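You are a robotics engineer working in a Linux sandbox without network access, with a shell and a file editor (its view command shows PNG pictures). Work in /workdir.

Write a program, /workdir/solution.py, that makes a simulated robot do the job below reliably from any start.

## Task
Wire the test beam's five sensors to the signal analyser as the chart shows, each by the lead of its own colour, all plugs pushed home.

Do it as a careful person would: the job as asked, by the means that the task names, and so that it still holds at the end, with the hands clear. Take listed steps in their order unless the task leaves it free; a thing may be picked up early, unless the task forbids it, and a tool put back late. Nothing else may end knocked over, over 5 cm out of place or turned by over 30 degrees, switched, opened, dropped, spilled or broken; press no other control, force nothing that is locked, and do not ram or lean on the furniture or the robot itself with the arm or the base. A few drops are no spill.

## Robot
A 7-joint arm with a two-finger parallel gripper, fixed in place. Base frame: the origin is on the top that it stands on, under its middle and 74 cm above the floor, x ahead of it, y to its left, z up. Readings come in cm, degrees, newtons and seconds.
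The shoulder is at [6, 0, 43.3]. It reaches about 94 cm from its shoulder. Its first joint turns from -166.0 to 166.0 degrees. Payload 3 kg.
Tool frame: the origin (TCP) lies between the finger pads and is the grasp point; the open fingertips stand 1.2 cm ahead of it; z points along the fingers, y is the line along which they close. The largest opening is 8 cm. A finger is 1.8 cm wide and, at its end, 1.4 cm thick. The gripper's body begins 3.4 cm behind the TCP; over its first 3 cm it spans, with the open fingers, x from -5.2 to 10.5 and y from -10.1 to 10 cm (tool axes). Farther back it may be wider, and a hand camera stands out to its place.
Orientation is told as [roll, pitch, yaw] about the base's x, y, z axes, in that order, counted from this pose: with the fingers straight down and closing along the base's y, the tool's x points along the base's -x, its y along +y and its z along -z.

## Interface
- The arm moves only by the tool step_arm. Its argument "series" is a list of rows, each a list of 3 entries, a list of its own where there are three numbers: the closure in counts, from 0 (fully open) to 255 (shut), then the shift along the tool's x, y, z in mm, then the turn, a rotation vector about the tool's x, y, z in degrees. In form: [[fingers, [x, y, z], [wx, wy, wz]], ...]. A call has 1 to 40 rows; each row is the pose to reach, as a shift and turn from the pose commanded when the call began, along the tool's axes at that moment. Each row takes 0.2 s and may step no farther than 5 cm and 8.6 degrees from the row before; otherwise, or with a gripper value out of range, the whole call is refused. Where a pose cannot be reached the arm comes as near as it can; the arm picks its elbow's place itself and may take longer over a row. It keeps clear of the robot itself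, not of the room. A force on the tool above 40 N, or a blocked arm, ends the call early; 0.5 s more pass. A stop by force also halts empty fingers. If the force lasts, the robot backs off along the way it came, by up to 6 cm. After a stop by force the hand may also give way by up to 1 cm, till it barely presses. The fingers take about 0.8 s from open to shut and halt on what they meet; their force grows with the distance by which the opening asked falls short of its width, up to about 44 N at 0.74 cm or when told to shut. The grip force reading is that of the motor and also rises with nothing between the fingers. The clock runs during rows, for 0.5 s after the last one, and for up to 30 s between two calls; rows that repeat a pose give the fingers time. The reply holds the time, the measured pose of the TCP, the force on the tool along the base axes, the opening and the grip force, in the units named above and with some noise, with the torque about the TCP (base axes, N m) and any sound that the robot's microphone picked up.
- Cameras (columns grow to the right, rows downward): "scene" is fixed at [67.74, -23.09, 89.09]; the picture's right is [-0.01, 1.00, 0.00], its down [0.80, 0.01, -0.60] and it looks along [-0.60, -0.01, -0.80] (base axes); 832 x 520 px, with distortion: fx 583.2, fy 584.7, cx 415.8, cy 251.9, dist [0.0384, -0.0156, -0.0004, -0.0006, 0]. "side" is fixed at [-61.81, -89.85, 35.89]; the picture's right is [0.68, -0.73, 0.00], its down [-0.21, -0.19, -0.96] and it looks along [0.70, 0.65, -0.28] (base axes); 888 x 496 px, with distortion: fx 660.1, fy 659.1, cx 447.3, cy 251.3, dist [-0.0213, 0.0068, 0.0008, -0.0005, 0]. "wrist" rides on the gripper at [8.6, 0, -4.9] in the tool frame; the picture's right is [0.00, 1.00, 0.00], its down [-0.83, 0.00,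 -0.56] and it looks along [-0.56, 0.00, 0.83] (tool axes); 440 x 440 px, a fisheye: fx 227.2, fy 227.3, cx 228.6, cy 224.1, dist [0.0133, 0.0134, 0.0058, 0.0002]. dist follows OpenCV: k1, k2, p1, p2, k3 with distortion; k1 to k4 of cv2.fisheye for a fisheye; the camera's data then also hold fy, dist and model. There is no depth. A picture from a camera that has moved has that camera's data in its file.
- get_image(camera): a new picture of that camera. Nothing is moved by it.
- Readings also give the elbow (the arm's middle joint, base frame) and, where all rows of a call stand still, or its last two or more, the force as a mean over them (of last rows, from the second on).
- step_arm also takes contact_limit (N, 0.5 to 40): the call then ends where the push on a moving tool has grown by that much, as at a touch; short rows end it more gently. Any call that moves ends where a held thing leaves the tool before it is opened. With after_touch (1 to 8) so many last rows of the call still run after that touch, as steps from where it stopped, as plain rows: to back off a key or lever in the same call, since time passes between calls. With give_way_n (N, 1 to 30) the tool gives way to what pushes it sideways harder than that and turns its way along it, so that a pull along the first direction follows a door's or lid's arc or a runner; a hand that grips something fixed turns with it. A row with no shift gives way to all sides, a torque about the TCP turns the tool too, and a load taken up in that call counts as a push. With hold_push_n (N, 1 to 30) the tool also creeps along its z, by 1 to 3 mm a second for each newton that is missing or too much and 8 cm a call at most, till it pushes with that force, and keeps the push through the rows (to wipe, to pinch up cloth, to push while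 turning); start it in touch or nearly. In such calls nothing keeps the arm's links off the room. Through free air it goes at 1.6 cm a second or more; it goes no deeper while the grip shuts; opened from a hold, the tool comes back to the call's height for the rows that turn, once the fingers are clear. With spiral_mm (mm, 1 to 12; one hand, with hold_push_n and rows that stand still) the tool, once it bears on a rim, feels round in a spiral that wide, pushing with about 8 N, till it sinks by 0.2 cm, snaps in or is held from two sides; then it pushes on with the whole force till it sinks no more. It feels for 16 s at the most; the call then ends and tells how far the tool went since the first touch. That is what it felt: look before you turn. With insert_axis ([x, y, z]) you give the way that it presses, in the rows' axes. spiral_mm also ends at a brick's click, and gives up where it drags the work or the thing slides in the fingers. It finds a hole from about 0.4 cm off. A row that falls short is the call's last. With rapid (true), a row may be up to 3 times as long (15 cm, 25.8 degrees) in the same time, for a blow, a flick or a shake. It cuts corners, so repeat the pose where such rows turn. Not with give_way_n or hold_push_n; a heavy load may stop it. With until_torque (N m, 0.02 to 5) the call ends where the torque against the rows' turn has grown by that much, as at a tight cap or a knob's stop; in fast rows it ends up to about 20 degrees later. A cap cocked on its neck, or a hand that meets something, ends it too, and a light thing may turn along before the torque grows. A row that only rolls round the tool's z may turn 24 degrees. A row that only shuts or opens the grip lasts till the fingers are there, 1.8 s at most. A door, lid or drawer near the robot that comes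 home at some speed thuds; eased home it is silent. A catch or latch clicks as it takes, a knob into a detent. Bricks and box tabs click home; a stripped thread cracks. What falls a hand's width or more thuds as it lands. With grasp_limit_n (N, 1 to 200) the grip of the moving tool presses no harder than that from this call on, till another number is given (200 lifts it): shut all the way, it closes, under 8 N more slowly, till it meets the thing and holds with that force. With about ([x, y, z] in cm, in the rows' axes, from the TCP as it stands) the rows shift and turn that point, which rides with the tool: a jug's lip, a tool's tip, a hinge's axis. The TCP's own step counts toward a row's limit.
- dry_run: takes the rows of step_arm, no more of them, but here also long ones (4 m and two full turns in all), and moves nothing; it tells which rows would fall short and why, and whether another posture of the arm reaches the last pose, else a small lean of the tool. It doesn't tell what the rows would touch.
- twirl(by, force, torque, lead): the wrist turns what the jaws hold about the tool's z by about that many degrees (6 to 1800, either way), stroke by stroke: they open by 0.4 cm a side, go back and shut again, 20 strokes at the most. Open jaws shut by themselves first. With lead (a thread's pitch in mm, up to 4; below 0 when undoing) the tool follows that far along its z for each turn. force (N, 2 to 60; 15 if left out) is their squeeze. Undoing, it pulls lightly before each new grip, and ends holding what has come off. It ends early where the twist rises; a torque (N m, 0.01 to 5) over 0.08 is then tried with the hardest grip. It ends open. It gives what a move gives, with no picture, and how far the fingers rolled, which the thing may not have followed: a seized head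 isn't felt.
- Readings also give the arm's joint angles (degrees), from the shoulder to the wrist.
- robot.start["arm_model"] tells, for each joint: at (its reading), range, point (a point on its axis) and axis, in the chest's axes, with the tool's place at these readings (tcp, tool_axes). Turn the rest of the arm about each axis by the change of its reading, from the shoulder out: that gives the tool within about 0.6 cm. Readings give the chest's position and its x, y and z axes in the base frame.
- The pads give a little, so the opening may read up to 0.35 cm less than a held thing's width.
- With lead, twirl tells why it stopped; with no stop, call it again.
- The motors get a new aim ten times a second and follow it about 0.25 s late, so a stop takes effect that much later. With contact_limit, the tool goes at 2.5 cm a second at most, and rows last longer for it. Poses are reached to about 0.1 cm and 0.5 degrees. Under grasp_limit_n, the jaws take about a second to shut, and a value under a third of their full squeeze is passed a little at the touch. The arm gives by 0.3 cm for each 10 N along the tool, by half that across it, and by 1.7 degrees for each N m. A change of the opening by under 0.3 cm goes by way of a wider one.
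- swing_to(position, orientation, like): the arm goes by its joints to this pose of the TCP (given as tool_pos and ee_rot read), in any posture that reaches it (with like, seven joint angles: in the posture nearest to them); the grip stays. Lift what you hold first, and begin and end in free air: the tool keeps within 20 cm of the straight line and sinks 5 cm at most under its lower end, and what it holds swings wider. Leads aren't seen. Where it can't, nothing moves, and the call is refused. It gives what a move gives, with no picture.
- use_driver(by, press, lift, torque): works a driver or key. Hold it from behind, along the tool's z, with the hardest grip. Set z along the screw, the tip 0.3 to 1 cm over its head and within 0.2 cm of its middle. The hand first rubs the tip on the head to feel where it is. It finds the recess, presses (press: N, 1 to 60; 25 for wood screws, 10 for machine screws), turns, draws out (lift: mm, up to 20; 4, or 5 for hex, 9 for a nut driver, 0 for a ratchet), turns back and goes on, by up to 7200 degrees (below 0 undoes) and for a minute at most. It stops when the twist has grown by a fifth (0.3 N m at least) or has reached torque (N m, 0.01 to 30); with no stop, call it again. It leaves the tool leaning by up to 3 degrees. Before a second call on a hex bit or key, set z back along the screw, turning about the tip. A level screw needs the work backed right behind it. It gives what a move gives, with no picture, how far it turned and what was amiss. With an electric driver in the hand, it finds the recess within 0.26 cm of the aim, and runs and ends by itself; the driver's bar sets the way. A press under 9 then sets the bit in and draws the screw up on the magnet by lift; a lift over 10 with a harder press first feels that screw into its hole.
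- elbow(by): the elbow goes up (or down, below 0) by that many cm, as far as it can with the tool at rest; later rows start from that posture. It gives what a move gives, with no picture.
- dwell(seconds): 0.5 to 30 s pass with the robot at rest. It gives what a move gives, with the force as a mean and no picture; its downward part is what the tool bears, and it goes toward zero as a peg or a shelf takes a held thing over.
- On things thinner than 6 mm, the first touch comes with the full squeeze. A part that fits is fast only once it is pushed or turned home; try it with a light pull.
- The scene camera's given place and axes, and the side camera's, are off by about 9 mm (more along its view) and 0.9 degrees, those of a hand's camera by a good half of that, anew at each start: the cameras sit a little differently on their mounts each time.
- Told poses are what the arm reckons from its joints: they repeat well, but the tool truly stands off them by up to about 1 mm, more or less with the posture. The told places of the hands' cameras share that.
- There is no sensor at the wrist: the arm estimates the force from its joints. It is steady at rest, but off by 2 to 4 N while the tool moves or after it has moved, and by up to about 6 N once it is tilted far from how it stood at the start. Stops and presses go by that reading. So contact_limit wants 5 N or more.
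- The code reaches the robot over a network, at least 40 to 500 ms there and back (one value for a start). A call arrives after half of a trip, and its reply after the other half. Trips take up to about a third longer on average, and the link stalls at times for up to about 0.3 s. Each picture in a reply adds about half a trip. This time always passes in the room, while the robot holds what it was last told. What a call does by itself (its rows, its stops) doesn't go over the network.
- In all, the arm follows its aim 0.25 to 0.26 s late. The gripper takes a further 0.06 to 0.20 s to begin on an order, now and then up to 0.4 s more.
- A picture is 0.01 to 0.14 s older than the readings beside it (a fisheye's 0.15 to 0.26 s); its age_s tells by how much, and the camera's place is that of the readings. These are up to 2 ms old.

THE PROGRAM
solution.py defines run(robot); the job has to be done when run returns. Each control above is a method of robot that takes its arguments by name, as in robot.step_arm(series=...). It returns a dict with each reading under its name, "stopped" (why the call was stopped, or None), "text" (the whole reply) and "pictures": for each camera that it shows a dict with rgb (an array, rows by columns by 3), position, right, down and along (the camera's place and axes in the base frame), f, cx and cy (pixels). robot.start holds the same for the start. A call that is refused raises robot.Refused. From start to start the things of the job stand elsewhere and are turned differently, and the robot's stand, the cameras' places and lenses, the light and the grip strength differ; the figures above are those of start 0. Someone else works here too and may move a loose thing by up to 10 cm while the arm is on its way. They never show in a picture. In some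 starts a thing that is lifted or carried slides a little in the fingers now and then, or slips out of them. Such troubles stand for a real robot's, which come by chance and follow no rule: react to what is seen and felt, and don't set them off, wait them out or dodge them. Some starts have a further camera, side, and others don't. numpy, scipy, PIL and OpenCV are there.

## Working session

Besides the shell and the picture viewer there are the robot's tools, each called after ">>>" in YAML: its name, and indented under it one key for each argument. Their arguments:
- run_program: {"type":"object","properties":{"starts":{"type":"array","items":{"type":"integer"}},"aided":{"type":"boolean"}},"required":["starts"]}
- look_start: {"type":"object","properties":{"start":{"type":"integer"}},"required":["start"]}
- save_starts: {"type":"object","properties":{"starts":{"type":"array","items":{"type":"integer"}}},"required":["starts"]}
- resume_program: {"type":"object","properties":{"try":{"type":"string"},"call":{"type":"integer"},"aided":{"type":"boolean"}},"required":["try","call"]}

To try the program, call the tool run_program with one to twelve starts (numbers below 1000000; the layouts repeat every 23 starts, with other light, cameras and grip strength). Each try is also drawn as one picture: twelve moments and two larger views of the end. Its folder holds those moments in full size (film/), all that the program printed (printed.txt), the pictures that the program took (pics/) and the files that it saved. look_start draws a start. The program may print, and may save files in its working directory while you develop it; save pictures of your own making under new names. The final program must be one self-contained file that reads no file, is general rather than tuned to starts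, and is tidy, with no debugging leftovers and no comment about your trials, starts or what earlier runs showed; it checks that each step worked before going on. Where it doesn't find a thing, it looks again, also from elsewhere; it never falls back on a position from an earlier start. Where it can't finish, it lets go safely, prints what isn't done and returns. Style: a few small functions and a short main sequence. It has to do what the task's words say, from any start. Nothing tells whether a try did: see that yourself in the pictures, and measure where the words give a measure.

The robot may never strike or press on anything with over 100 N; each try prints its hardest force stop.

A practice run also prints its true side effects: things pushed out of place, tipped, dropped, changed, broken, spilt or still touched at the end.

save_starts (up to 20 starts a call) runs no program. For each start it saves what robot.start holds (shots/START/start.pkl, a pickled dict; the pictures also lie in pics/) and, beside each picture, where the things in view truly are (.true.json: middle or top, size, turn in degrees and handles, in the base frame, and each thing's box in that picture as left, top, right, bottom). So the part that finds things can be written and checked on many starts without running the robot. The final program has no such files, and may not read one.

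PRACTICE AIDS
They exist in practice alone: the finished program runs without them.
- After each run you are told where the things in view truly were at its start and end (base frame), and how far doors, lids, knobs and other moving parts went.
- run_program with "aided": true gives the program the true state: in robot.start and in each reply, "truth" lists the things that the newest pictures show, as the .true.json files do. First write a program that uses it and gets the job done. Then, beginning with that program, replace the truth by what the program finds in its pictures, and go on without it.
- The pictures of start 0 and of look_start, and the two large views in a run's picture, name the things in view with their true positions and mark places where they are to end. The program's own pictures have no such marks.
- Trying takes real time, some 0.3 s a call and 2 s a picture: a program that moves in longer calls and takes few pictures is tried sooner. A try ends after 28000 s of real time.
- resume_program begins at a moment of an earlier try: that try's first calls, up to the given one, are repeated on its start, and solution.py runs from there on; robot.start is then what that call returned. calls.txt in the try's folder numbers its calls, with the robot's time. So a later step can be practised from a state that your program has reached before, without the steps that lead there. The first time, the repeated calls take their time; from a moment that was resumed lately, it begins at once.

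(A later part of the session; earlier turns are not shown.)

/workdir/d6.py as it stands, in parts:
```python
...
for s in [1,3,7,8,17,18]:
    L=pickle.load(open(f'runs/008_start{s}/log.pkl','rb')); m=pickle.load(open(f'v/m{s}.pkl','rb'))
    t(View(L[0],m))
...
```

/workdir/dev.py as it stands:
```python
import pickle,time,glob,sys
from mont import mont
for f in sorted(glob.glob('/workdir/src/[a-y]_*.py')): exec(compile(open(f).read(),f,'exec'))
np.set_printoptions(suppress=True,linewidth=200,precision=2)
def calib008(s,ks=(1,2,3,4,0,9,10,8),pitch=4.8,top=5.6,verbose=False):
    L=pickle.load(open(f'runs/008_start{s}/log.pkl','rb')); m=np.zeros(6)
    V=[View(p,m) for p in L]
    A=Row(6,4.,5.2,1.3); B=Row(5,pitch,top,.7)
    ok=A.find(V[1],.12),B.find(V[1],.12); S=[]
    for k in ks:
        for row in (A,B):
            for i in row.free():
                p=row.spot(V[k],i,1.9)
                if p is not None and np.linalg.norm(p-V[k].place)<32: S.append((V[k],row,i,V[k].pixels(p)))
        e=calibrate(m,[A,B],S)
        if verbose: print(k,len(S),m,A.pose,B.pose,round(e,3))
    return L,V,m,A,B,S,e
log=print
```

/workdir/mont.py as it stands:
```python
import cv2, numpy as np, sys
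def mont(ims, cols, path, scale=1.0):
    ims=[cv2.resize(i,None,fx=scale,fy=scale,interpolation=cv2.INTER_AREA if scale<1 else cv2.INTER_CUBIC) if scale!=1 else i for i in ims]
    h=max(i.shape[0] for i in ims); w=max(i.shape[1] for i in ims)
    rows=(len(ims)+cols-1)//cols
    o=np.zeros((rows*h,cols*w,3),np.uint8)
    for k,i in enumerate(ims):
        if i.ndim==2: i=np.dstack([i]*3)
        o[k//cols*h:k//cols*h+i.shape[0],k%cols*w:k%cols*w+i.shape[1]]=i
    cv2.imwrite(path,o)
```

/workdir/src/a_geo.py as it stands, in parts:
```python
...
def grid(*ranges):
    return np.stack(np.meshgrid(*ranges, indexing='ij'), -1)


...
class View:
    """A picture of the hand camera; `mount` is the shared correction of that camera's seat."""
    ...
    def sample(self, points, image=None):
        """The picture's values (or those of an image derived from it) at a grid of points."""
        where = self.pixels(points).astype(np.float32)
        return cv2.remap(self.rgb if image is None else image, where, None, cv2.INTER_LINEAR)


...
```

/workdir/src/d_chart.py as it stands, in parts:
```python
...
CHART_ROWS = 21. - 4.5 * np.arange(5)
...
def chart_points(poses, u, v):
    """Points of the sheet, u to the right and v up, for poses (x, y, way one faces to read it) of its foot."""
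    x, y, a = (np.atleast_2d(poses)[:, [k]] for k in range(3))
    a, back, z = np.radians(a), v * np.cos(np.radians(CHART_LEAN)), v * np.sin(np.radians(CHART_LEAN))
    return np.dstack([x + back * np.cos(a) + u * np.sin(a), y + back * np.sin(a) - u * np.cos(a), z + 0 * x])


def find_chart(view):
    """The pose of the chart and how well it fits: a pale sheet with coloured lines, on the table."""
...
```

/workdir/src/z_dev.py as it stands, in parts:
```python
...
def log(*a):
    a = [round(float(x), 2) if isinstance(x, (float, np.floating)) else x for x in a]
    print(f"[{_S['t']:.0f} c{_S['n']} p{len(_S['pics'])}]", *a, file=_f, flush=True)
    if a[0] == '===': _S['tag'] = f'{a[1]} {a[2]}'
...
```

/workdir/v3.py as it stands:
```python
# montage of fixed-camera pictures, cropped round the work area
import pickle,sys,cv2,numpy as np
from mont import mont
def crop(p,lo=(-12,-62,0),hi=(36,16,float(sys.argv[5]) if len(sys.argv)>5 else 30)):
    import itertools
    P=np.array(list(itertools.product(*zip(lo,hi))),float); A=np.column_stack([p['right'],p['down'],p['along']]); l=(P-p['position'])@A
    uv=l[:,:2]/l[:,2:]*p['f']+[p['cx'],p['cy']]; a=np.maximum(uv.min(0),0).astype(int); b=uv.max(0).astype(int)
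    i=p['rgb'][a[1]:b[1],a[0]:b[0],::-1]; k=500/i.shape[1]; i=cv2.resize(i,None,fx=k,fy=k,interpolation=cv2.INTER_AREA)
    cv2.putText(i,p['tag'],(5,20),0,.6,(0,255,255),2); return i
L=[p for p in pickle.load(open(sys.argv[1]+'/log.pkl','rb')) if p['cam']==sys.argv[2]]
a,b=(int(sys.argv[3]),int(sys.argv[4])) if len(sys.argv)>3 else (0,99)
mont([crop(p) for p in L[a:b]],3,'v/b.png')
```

```bash
cd /workdir; for s in 0 2 12 19; do echo "--- $s"; grep -v -E "plugs|chart|survey|^  |azimuth|real" runs/012_start$s/log.txt | tail -n +4| cut -c1-215; done; python3 v3.py runs/012_start12 scene 1 13 22
```

```text
--- 0
[76 c42 p12] turned [ -3.02 -50.05  48.   -79.89 -39.9    0.23] [([-4.8, -45.2, 31.2], None, None, 50.8), ([-4.8, -43.2, 7.1], -78.0, 3, None), ([-3.2, -49.2, 47.2], 102.0, 5, None)]
[82 c45 p14] touch [ 18.99 -43.97  37.01 -40.21 -45.1    0.21] [([11.9, -41.8, 21.8], None, None, 40.0), ([4.9, -43.4, 1.3], -66.0, 60, None), ([18.3, -43.4, 36.2], 142.0, 0, None)]
[85 c48 p16] lay [ 22.96 -36.    27.92 -24.66 -45.    -0.14] [([11.4, -35.9, 17.9], None, None, 31.0), ([4.9, -43.4, 1.3], -66.0, 60, None), ([22.1, -35.7, 27.1], 157.0, 0, None)]
[89 c51 p18] above [ 22.27 -16.26  16.92   1.23 -45.1    0.07] [([11.3, -26.5, 10.5], None, None, 20.0), ([4.9, -43.4, 1.3], -66.0, 60, None), ([21.4, -16.3, 16.2], -177.0, 0, None)]
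[97 c54 p18] pushed [ 0.07 -0.02 -1.1 ] [-1.6, 1.9, 1.0] True
[107 c62 p20] first [ 13.97 -37.04  21.06 -70.1  -19.8    0.28] [([11.6, -26.0, 4.4], None, None, 10.4), ([4.9, -43.4, 1.3], -66.0, 60, None), ([22.9, -16.3, 6.5], -176.0, 1, None)]
[113 c65 p21] options [(1.7161250782012905, (0, 45, 0), array([  4.52, -43.6 , 205.5 ]))]
[120 c70 p22] close [  4.55 -43.5  206.25] 0.82 [ 0. -0. -0.] 0.12
[126 c74 p22] gripped 1.3 0.0
[126 c74 p22] CRASH Traceback (most recent call last):
<run_path>.Trouble: the fingers did not close on the green plug

--- 2
[80 c42 p12] turned [ -2.99 -50.07  47.99 -79.96 -40.1    0.08] [([-3.0, -43.9, 31.1], None, None, 50.6), ([-3.1, -49.2, 47.0], 89.0, 5, None), ([-3.4, -40.4, 7.2], -73.0, 7, None)]
[86 c45 p14] touch [ 19.05 -43.95  36.99 -40.16 -45.1   -0.14] [([12.8, -42.7, 21.8], None, None, 39.8), ([18.4, -43.3, 36.1], 128.0, 1, None), ([4.7, -51.0, 1.9], -42.0, 36, None)]
[89 c48 p16] lay [ 23.01 -35.98  28.02 -24.78 -44.6    0.28] [([14.6, -37.8, 15.5], None, None, 30.9), ([22.2, -35.5, 27.1], 144.0, 1, None), ([4.7, -51.0, 1.9], -43.0, 36, None)]
[94 c51 p18] above [ 21.69 -15.78  16.9    1.37 -45.3   -0.07] [([12.5, -30.9, 10.5], None, None, 19.8), ([20.7, -15.7, 16.0], 170.0, 0, None), ([4.7, -51.0, 1.9], -43.0, 36, None)]
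[102 c54 p18] pushed [ 0.09  0.07 -1.  ] [-1.5, 1.3, 1.7] True
[113 c62 p20] first [ 13.92 -37.02  21.08 -70.03 -19.8    0.09] [([13.1, -30.9, 4.7], None, None, 10.4), ([22.4, -15.6, 6.5], 170.0, 1, None), ([4.7, -51.0, 1.9], -43.0, 36, None)]
[120 c65 p21] options [(1.070576705932614, (0, 45, 0), array([  3.92, -52.2 , 231.75]))]
[128 c70 p22] close [  4.22 -51.65 240.75] 0.72 [ 0. -0. -0.] 0.07
[135 c74 p22] gripped 1.66 0.0
[135 c74 p22] CRASH Traceback (most recent call last):
<run_path>.Trouble: the fingers did not close on the green plug

--- 12
[72 c36 p10] turned [ -2.98 -50.07  48.01 -79.89 -39.9    0.23] [([-3.8, -46.5, 31.0], None, None, 50.7), ([-3.2, -49.3, 47.2], 89.0, 6, None), ([-5.2, -47.1, 6.9], -70.0, 4, None)]
[77 c39 p12] touch [ 18.93 -44.06  36.91 -40.22 -44.9   -0.28] [([14.6, -40.5, 21.2], None, None, 39.9), ([18.2, -43.5, 36.1], 129.0, 2, None), ([4.6, -43.4, 1.4], -65.0, 58, None)]
[80 c42 p14] lay [ 22.99 -35.92  28.04 -25.01 -45.3    0.21] [([16.8, -34.1, 13.9], None, None, 31.0), ([22.2, -35.5, 27.3], 144.0, 1, None), ([4.7, -43.1, 0.7], -54.0, 90, None)]
[84 c45 p16] above [ 22.32 -15.18  16.83  -3.94 -44.7    0.14] [([13.4, -24.0, 6.5], None, None, 19.8), ([21.4, -15.1, 16.1], 165.0, 2, None), ([5.2, -43.2, 0.7], -28.0, 90, None)]
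[93 c48 p16] pushed [ 0.08 -0.01 -1.13] [-0.4, -0.8, 1.7] True
[104 c56 p18] first [ 14.07 -36.99  21.03 -69.9  -19.9   -0.28] [([12.7, -23.5, 3.6], None, None, 10.5), ([23.0, -15.3, 6.5], 165.0, 1, None), ([4.9, -43.0, 0.7], -27.0, 90, None)]
[110 c59 p19] options [(0.23999999999999658, (0, 45, 0), array([  4.8 , -43.07, 242.25]))]
[118 c64 p20] close [  4.77 -43.02 242.25] 0.89 [ 0. -0. -0.] 0.0
[128 c68 p20] gripped -0.01 1.29
[134 c72 p22] turn2 [ 12.04 -37.04  12.08 -65.07 -19.9    0.19] [([13.0, -23.0, 7.1], None, None, 14.9), ([23.0, -15.3, 6.5], 165.0, 1, None), ([11.8, -36.6, 11.1], 10.0, 25, None)]
[136 c75 p24] way [ 28.01 -33.96  16.93 -39.99 -45.2   -0.21] [([20.1, -25.3, 10.8], None, None, 20.7), ([23.0, -15.3, 6.5], 165.0, 1, None), ([27.4, -33.5, 16.2], 34.0, 1, None)]
[139 c78 p26] way [ 29.97 -22.08  20.03 -25.26 -44.9   -0.14] [([21.8, -21.2, 12.0], None, None, 23.6), ([23.0, -15.3, 6.5], 165.0, 1, None), ([29.3, -21.7, 19.3], 49.0, 1, None)]
[142 c81 p28] way [ 29.99  -7.99  18.06 -14.91 -44.6    0.21] [([23.3, -14.8, 11.2], None, None, 21.5), ([23.0, -15.3, 6.5], 165.0, 1, None), ([29.2, -7.8, 17.3], 59.0, 1, None)]
[144 c84 p30] above2 [ 23.16   3.75  10.84  20.14 -45.3    0.35] [([21.1, -10.1, 8.7], None, None, 14.4), ([23.0, -15.3, 6.5], 165.0, 1, None), ([22.4, 3.4, 10.2], 94.0, 0, None)]
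[152 c87 p30] pushed [ 0.01 -0.06 -1.23] [0.2, -0.2, 0.6] True
[164 c95 p32] done [ 14.06 -37.02  20.99 -69.97 -20.1   -0.09] [([21.0, -9.9, 7.5], None, None, 11.3), ([23.0, -15.3, 6.5], 165.0, 1, None), ([22.5, 3.4, 6.9], 94.0, 0, None)]
--- 19
[71 c36 p10] turned [ -3.02 -50.05  48.04 -80.   -39.9    0.  ] [([-3.6, -45.6, 31.1], None, None, 50.9), ([-2.6, -43.8, 7.1], -81.0, 1, None), ([-3.1, -49.4, 47.3], 99.0, 5, None)]
[77 c39 p12] touch [ 19.03 -43.95  36.96 -40.13 -45.1   -0.07] [([12.3, -40.3, 21.8], None, None, 40.0), ([5.7, -41.1, 1.3], -71.0, 62, None), ([18.4, -43.5, 36.3], 139.0, 0, None)]
[80 c42 p14] lay [ 22.96 -36.    27.92 -25.03 -45.    -0.07] [([14.8, -33.0, 14.8], None, None, 31.0), ([6.0, -40.8, 0.7], 118.0, 90, None), ([22.2, -35.7, 27.2], 154.0, 1, None)]
[84 c45 p16] above [ 22.02 -15.11  17.03  -2.61 -44.9    0.21] [([12.6, -23.1, 7.2], None, None, 20.1), ([6.7, -41.3, 0.7], 144.0, 90, None), ([21.3, -15.1, 16.3], 176.0, 1, None)]
[93 c48 p16] pushed [-0.05 -0.03 -1.25] [0.4, 0.8, 1.3] True
[103 c56 p18] first [ 14.06 -36.99  21.08 -69.9  -19.8   -0.  ] [([12.6, -24.3, 4.2], None, None, 10.4), ([7.1, -41.3, 0.7], 148.0, 90, None), ([22.8, -15.2, 6.5], 176.0, 0, None)]
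[109 c59 p19] options [(0.6153218555450402, (0, 45, 0), array([  7.1 , -41.32, 239.25]))]
[118 c64 p20] close [  7.07 -41.32 239.25] 0.88 [-0.26  0.15  0.  ] 0.02
[127 c68 p20] gripped -0.01 1.3
[128 c69 p20] CRASH Traceback (most recent call last):
<run_path>.Trouble: there is no room for the hand at a socket
```

View /workdir/v/b.png

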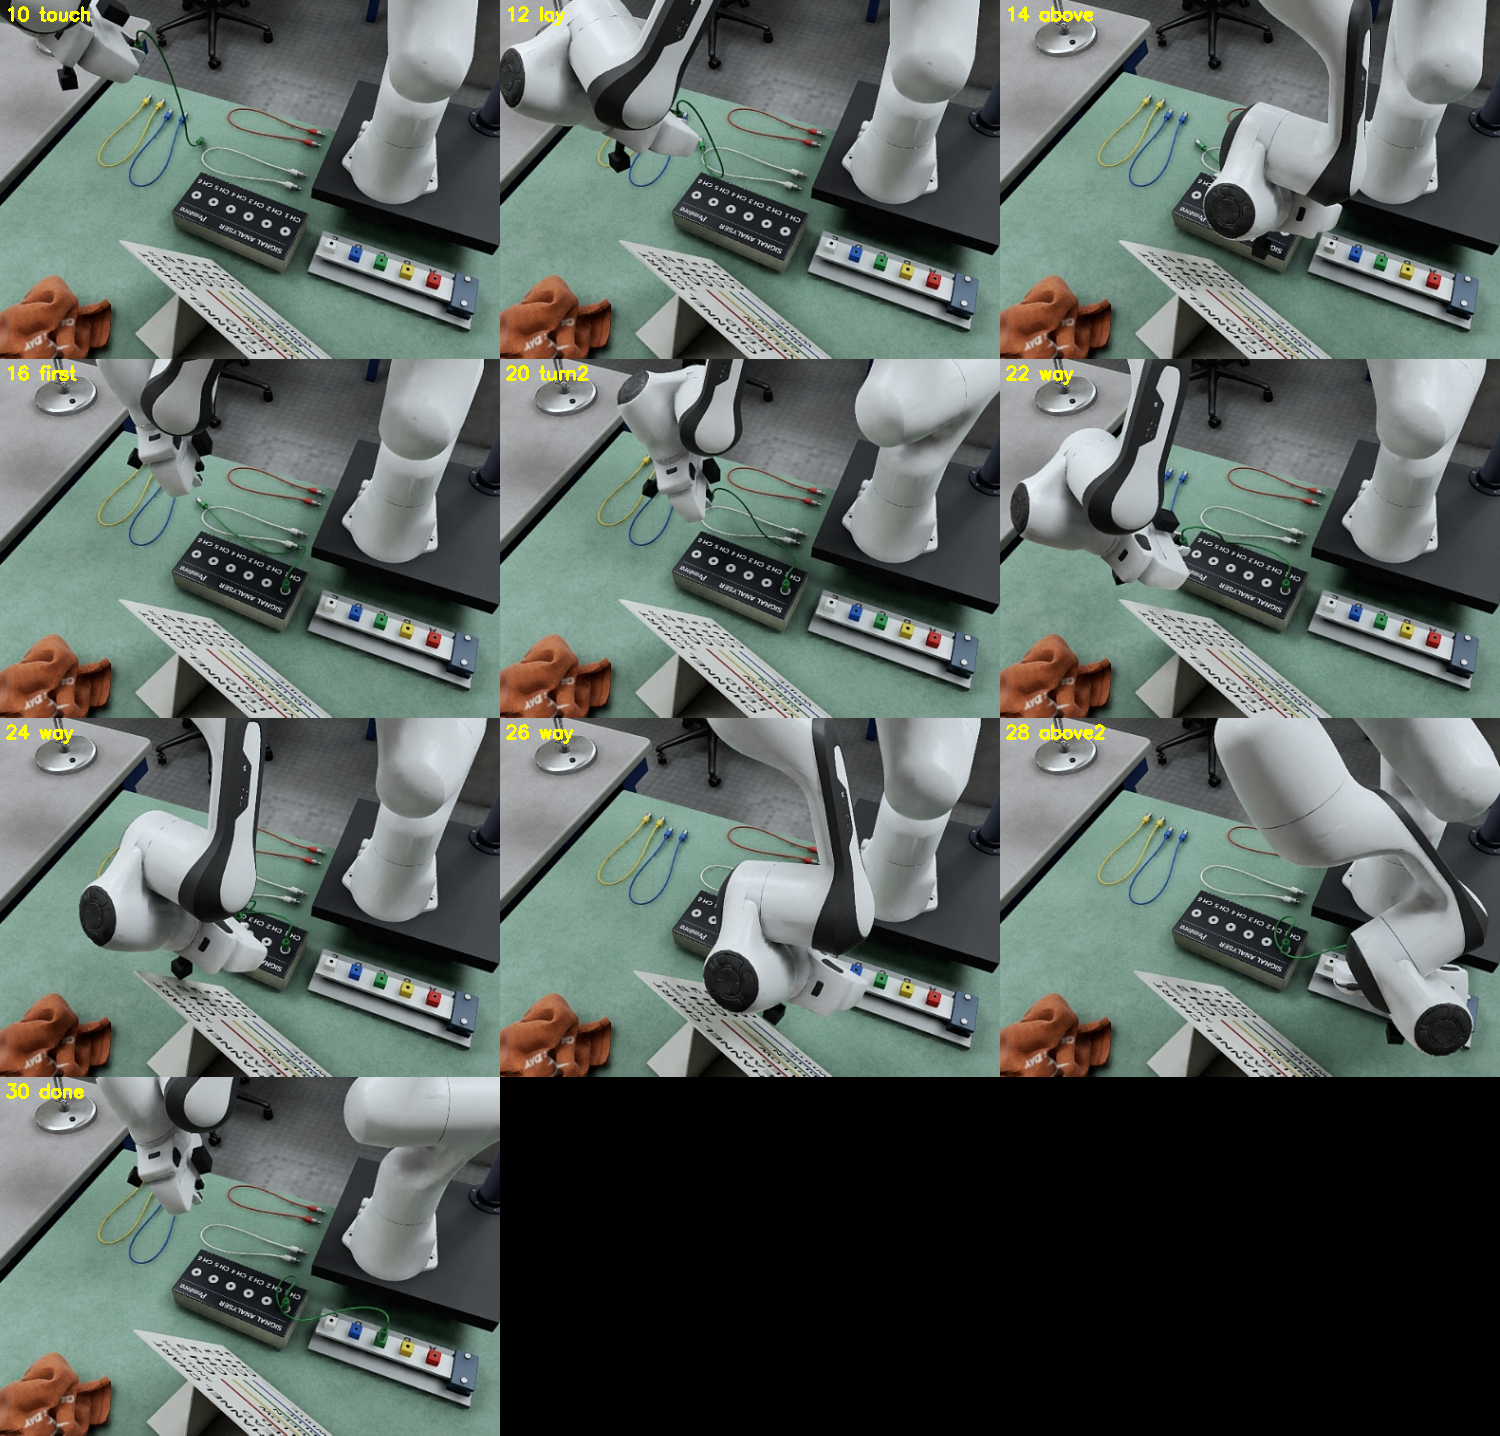

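```bash
cd /workdir; for s in 0 2; do tail -n 9 runs/012_start$s/moves.txt | cut -c1-150; done; grep -v dwell runs/012_start12/moves.txt | tail -n 38 | cut -c1-150; tail -n 12 runs/012_start19/log.txt | cut -c1-200; python3 - <<'E'
import pickle,cv2,glob
from mont import mont
I=[]
for s in (0,2):
    L=pickle.load(open(f'runs/012_start{s}/log.pkl','rb')); I.append(cv2.resize(L[-1]['rgb'][...,::-1],None,fx=1.4,fy=1.4))
for s in (0,2): I.append(cv2.imread(sorted(glob.glob(f'runs/012_start{s}/film/*'))[-1]))
mont(I,2,'v/a.png')
E
```

```text
64 dwell {'seconds': 0.5} 112.7 [14.08, -40.97, 21.96] [0.0, 20.2, 0.0] [-0.9, 1.2, -0.3] 2.66 [-72, 5, -3, 148, -33, 37, -46]  
66 step_arm  114.9 [14.08, -40.97, 21.95] [0.0, 20.2, 0.0] [-1.0, 1.0, -0.2] 2.06 [-72, 5, -3, 148, -33, 37, -46]  
67 step_arm  117.0 [8.43, -41.68, 17.99] [-0.2, 45.2, 25.3] [-0.6, 1.4, -0.5] 2.06 [-73, 14, -3, 148, -82, 44, -26]  
68 step_arm  118.8 [8.51, -41.71, 7.05] [0.3, 44.7, 25.8] [-2.3, 2.7, -1.0] 2.06 [-73, 34, -3, 138, -92, 42, -11]  
69 dwell {'seconds': 0.5} 120.0 [8.51, -41.7, 7.04] [0.3, 44.7, 25.9] [-2.3, 2.4, -0.3] 2.06 [-73, 34, -3, 138, -92, 42, -11]  
71 step_arm  121.9 [5.33, -43.07, 3.11] [-0.2, 44.9, 25.9] [-3.2, 2.0, -0.4] 2.06 [-74, 42, -6, 133, -100, 40, -6]  
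72 step_arm {'contact_limit': 7} 123.7 [5.32, -43.11, 2.82] [-0.3, 44.9, 25.9] [-1.8, 2.4, 0.7] 2.06 [-74, 42, -6, 132, -100, 40, -6] stopped in row 6
73 step_arm  124.9 [5.31, -43.13, 2.83] [-0.3, 44.9, 25.9] [-2.0, 2.2, 0.1] 2.06 [-74, 42, -6, 132, -100, 40, -6]  
74 step_arm  126.5 [5.29, -43.13, 2.83] [0.0, 45.4, 26.1] [-1.5, 1.8, 0.0] 0.0 [-74, 42, -6, 132, -100, 40, -6]  
64 dwell {'seconds': 0.5} 119.6 [14.04, -40.98, 22.02] [0.0, 20.2, 0.1] [-0.8, 1.1, 1.0] 2.66 [-55, 6, -19, 148, -31, 36, -48]  
66 step_arm  122.2 [14.03, -40.98, 22.02] [0.0, 20.2, -0.2] [-1.0, 1.7, 0.4] 2.06 [-55, 6, -19, 148, -31, 36, -48]  
67 step_arm  125.0 [6.67, -48.73, 17.97] [-0.3, 44.9, 51.8] [-2.2, 3.9, 0.7] 2.06 [-59, 20, -27, 140, -116, 24, -22]  
68 step_arm  126.9 [6.58, -48.83, 7.02] [0.0, 45.2, 51.7] [-1.7, 1.7, 0.5] 2.06 [-62, 39, -20, 130, -126, 28, -4]  
69 dwell {'seconds': 0.5} 128.2 [6.58, -48.83, 7.03] [0.0, 45.1, 51.7] [-1.4, 2.0, 0.7] 2.06 [-62, 39, -20, 130, -126, 28, -4]  
71 step_arm  130.3 [4.68, -50.94, 3.18] [-0.1, 45.2, 60.4] [-1.2, 2.3, 4.9] 2.06 [-68, 47, -17, 124, -143, 29, 4]  
72 step_arm {'contact_limit': 7} 132.1 [4.67, -50.97, 3.18] [-0.5, 45.1, 60.4] [-0.1, 2.1, 6.2] 2.06 [-69, 47, -17, 124, -144, 29, 5] stopped in row 5
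73 step_arm  133.4 [4.68, -50.97, 3.19] [-0.5, 45.1, 60.4] [-0.1, 2.1, 6.1] 2.06 [-69, 46, -17, 124, -144, 29, 5]  
74 step_arm  135.0 [4.64, -50.9, 3.17] [0.4, 44.9, 61.1] [-1.1, 2.0, 3.8] 0.0 [-68, 47, -17, 123, -143, 28, 4]  
34 step_arm  71.5 [-2.98, -50.07, 48.01] [-0.3, -39.9, 100.3] [0.1, 1.9, 0.0] 1.29 [-104, 18, 10, 87, -13, 114, -195]  
37 step_arm  77.0 [18.93, -44.06, 36.91] [0.4, -44.9, 139.5] [-0.2, -0.2, -0.4] 1.29 [-86, 15, 22, 110, -21, 99, -197]  
40 step_arm  80.2 [22.99, -35.92, 28.04] [-0.3, -45.3, 155.2] [-1.3, -1.2, -0.7] 1.29 [-84, 13, 30, 128, -26, 84, -195]  
43 step_arm  84.4 [22.32, -15.18, 16.83] [-0.2, -44.7, 176.2] [-0.3, -0.8, 1.2] 1.29 [-74, 11, 41, 159, -30, 59, -180]  
46 step_arm  86.9 [23.74, -15.46, 9.26] [0.3, -45.1, 175.7] [-1.6, -0.5, 0.0] 1.29 [-67, 31, 30, 150, -45, 57, -167]  
47 step_arm  88.4 [23.91, -15.3, 9.07] [0.2, -45.1, 175.8] [-1.4, -1.3, -0.1] 1.29 [-67, 32, 30, 150, -45, 57, -167]  
48 step_arm {'contact_limit': 17} 93.2 [23.89, -15.34, 7.31] [0.2, -45.1, 175.7] [-0.4, -0.8, 1.7] 1.29 [-66, 35, 28, 148, -48, 56, -165] stopped in r
49 step_arm  94.7 [23.76, -15.3, 7.32] [-0.1, -44.7, 176.0] [-0.5, -0.5, 0.4] 2.59 [-66, 35, 28, 149, -48, 55, -165]  
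50 step_arm  96.2 [26.57, -15.47, 11.8] [-0.3, -45.0, 176.2] [-1.6, 0.2, -0.9] 2.59 [-67, 28, 34, 148, -39, 60, -171]  
51 step_arm  97.7 [26.52, -15.5, 15.83] [-0.3, -45.0, 176.2] [-0.7, 0.3, -2.1] 2.59 [-70, 19, 39, 151, -32, 63, -176]  
52 step_arm  99.2 [23.53, -15.46, 19.91] [-0.3, -45.0, 176.2] [-0.4, -1.0, -1.6] 2.59 [-73, 4, 43, 158, -23, 63, -187]  
53 step_arm  100.9 [20.95, -22.04, 20.09] [-0.1, -44.8, 160.1] [0.6, -0.6, -1.9] 2.59 [-80, 8, 34, 152, -24, 66, -186]  
54 step_arm  103.6 [14.07, -36.99, 21.03] [0.3, -19.9, 110.0] [1.5, 1.0, -0.3] 2.59 [-94, 6, 17, 146, -6, 47, -182]  
57 step_arm  108.6 [14.05, -40.94, 22.02] [0.2, 19.9, 0.0] [0.4, 1.4, -1.9] 2.59 [-92, 6, 17, 148, -35, 38, -45]  
60 step_arm  112.3 [14.05, -40.95, 22.02] [0.2, 19.9, 0.0] [0.5, 1.4, -1.9] 2.09 [-92, 6, 17, 148, -35, 38, -45]  
61 step_arm  115.2 [6.81, -39.31, 17.91] [-0.2, 45.1, 62.1] [0.5, -0.4, -0.7] 2.09 [-92, 8, 7, 157, -135, 34, -16]  
62 step_arm  117.1 [6.86, -39.17, 7.03] [-0.2, 45.1, 62.1] [-1.2, 0.2, 0.2] 2.09 [-92, 31, 9, 149, -144, 48, -5]  
65 step_arm  120.4 [5.14, -42.23, 3.14] [0.3, 44.8, 62.5] [-0.9, 0.8, -0.1] 2.09 [-95, 40, 8, 141, -147, 48, -6]  
66 step_arm {'contact_limit': 7} 124.7 [5.16, -42.33, 1.51] [-0.1, 45.2, 62.2] [-1.3, 0.2, 3.9] 2.09 [-94, 43, 7, 139, -148, 49, -4]  
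67 step_arm  126.0 [5.16, -42.33, 1.51] [-0.1, 45.2, 62.2] [-1.3, 0.1, 3.8] 2.11 [-94, 43, 7, 139, -148, 49, -4]  
68 step_arm  127.7 [5.17, -42.33, 1.51] [0.0, 45.2, 62.2] [-1.4, 0.2, 3.4] 1.29 [-94, 43, 7, 139, -148, 49, -4]  
69 step_arm  129.2 [6.74, -39.1, 6.88] [0.2, 44.9, 62.6] [-1.1, -0.2, -1.0] 1.3 [-94, 32, 10, 149, -144, 48, -6]  
70 step_arm  133.5 [12.04, -37.04, 12.08] [-0.2, -19.9, 115.0] [-1.7, -0.4, -1.4] 1.3 [-123, 28, 38, 143, -38, 41, -166]  
73 step_arm  136.2 [28.01, -33.96, 16.93] [0.3, -45.2, 139.8] [-1.8, -0.3, 0.3] 1.29 [-97, 40, 45, 120, -32, 83, -168]  
76 step_arm  138.8 [29.97, -22.08, 20.03] [0.2, -44.9, 154.6] [-0.8, -0.6, -0.1] 1.29 [-97, 29, 58, 137, -30, 78, -167]  
79 step_arm  141.5 [29.99, -7.99, 18.06] [-0.3, -44.6, 165.3] [-1.0, -0.4, -2.0] 1.29 [-90, 29, 66, 150, -28, 70, -158]  
82 step_arm  144.2 [23.16, 3.75, 10.84] [-0.5, -45.3, -159.5] [-0.4, -0.3, -0.2] 1.29 [-57, 42, 53, 157, -51, 63, -146]  
85 step_arm  146.3 [23.3, 3.81, 9.66] [0.3, -44.8, -160.0] [-1.8, 0.8, 0.1] 1.29 [-55, 44, 50, 156, -53, 62, -145]  
86 step_arm  147.8 [23.21, 3.75, 9.45] [0.3, -45.3, -160.5] [-1.8, 0.9, 0.0] 1.29 [-54, 44, 50, 156, -53, 62, -144]  
87 step_arm {'contact_limit': 17} 152.4 [23.26, 3.71, 7.61] [-0.1, -45.1, -159.9] [0.2, -0.2, 0.6] 1.29 [-52, 48, 46, 154, -57, 62, -143] stopped in r
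88 step_arm  153.9 [23.24, 3.78, 7.61] [-0.2, -44.8, -159.9] [-0.7, 0.0, -0.3] 2.59 [-52, 47, 46, 154, -57, 62, -143]  
89 step_arm  155.4 [25.87, 4.72, 12.09] [-0.1, -44.8, -159.9] [0.3, 0.5, -0.3] 2.59 [-57, 42, 57, 154, -47, 66, -148]  
90 step_arm  156.9 [25.91, 4.75, 16.09] [-0.1, -44.8, -159.9] [-0.2, 0.3, -1.6] 2.59 [-65, 36, 68, 157, -40, 69, -151]  
91 step_arm  158.5 [22.89, 4.68, 20.02] [-0.1, -44.8, -159.9] [1.2, 0.6, -1.4] 2.59 [-82, 32, 88, 164, -34, 72, -153]  
92 step_arm  161.2 [20.98, -22.01, 19.96] [-0.1, -45.1, 160.0] [-0.7, 0.7, -0.4] 2.59 [-124, 31, 74, 150, -44, 80, -168]  
93 step_arm  163.9 [14.06, -37.02, 20.99] [0.1, -20.1, 110.0] [0.2, 0.7, -0.6] 2.59 [-155, 29, 75, 144, -37, 57, -159]  
96 step_arm  169.3 [26.0, -11.97, 28.02] [-0.2, 30.0, -5.2] [-0.6, -0.9, -1.5] 2.59 [-94, -83, 81, 160, 51, 96, -70]  
99 step_arm  174.4 [10.04, -45.02, 29.86] [0.0, -0.1, 0.0] [0.7, 1.5, -1.1] 2.59 [-164, -20, 80, 144, 30, 44, -107]  
[128 c69 p20] CRASH Traceback (most recent call last):
  File "solution.py", line 990, in run
    try: _run(_Robot(robot))
         ~~~~^^^^^^^^^^^^^^^
  File "solution.py", line 946, in run
    az = plugging_azimuth(bench, row, index) + (30 if V == 3 else 0)
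         ~~~~~~~~~~~~~~~~^^^^^^^^^^^^^^^^^^^
  File "solution.py", line 807, in plugging_azimuth
    raise Trouble('there is no room for the hand at a socket')
<run_path>.Trouble: there is no room for the hand at a socket

[128 c69 p20] real 213.93
```

View /workdir/v/a.png

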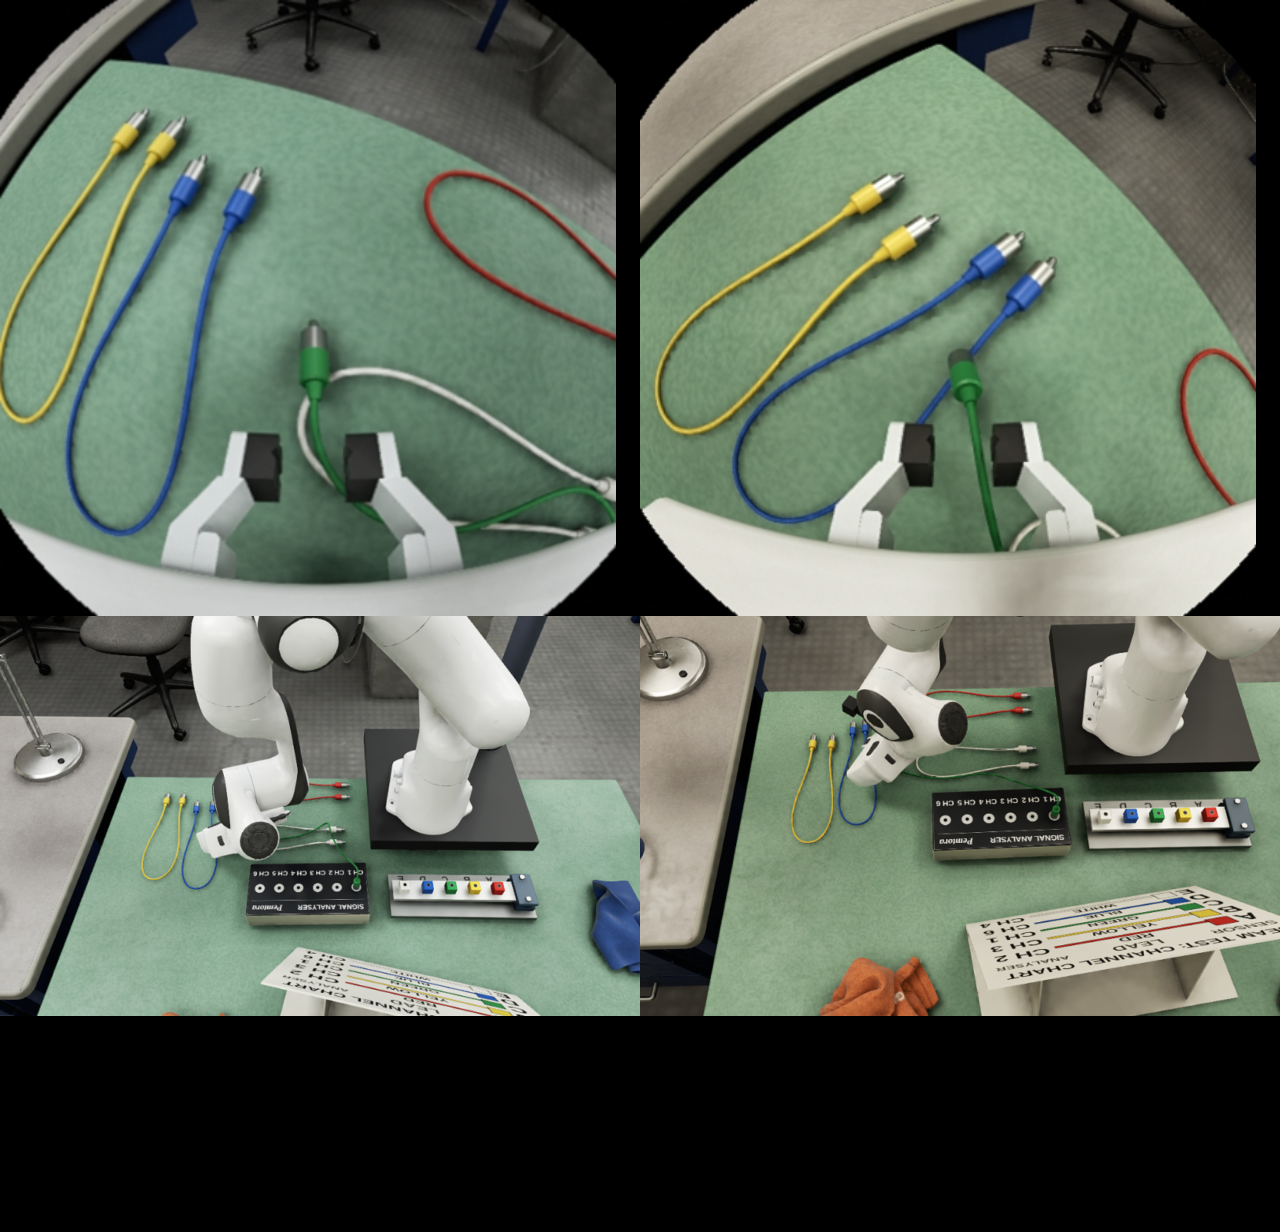

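```bash
cd /workdir; cat > d11.py <<'E'
from dev import *
import re,os
def surveys():
    for d in sorted(glob.glob('runs/0[01][0-9]_start*')):
        if not os.path.exists(d+'/log.txt'): continue
        t=open(d+'/log.txt').read(); m=re.search(r'survey \[(.*?)\] \[(.*?)\] \[(.*?)\] \[(.*?)\]',t)
        if m:
            k=[int(x)-1 for x in re.findall(r'p(\d+)\] chart',t)]
            yield d,[np.array(g.split(),float) for g in m.groups()],k
def patch(view,pose,height,u,v):
    v,u=grid(height+v,u).transpose(2,0,1)
    return view.sample(chart_points(pose,u.ravel(),v.ravel()).reshape(*u.shape,3))
if __name__=='__main__':
    I=[]
    for d,(m,A,B,C),ks in surveys():
        if d[5:8] in('011','012'): continue
        L=pickle.load(open(d+'/log.pkl','rb'))
        for k in ks:
            v=View(L[k],m); pose,fit=find_chart(v)
            I.append(np.vstack([patch(v,pose,h,np.arange(16,21,.04),np.arange(2.1,-2.1,-.04)) for h in CHART_ROWS]).astype(np.uint8)[...,::-1]); print(d,pose,fit)
    for s in (1,3,7,8,17,18):
        L=pickle.load(open(f'runs/008_start{s}/log.pkl','rb')); v=View(L[0],np.load(f'v/m{s}.pkl',allow_pickle=True) if 0 else np.zeros(6)); pose,fit=find_chart(v); print(s,pose,fit)
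        I.append(np.vstack([patch(v,pose,h,np.arange(16,21,.04),np.arange(2.1,-2.1,-.04)) for h in CHART_ROWS]).astype(np.uint8)[...,::-1])
    mont(I,14,'v/a.png',.9)
E
python3 d11.py
```

```text
runs/009_start0 [ 38.59  -7.31 -11.12] 0.9172827425952939
runs/009_start2 [ 38.31 -11.44   8.5 ] 0.9027904450504857
runs/009_start5 [37.41 -3.5   1.38] 0.900582074239325
runs/009_start5 [37.28 -3.38  0.88] 0.8474625875096484
runs/010_start0 [ 38.5   -7.38 -11.  ] 0.9142150179455657
runs/010_start12 [ 38.78  -7.38 -18.25] 0.9048236678171352
runs/010_start19 [ 37.09 -11.44  -3.  ] 0.9114790496913584
runs/010_start19 [ 37.03 -11.5   -2.88] 0.8251010094566135
runs/010_start19 [ 36.97 -11.62  -3.25] 0.8941336324412116
runs/010_start2 [ 38.31 -11.5    8.75] 0.9002024572807527
runs/010_start2 [ 38.22 -11.88   8.88] 0.7912824216087768
runs/010_start2 [ 38.22 -11.44   8.62] 0.8467399136956312
1 [37.03 -4.38  1.5 ] 0.6448913090611994
3 [ 37.06 -15.31  11.  ] 0.7727049587450737
7 [ 37.91 -11.75   1.  ] 0.7908120611226985
8 [36.91 -8.   11.  ] 0.6444249850789163
17 [ 36.25 -19.06   1.  ] 0.8764420901976777
18 [36.06 -6.12  2.62] 0.6688535951572947
```

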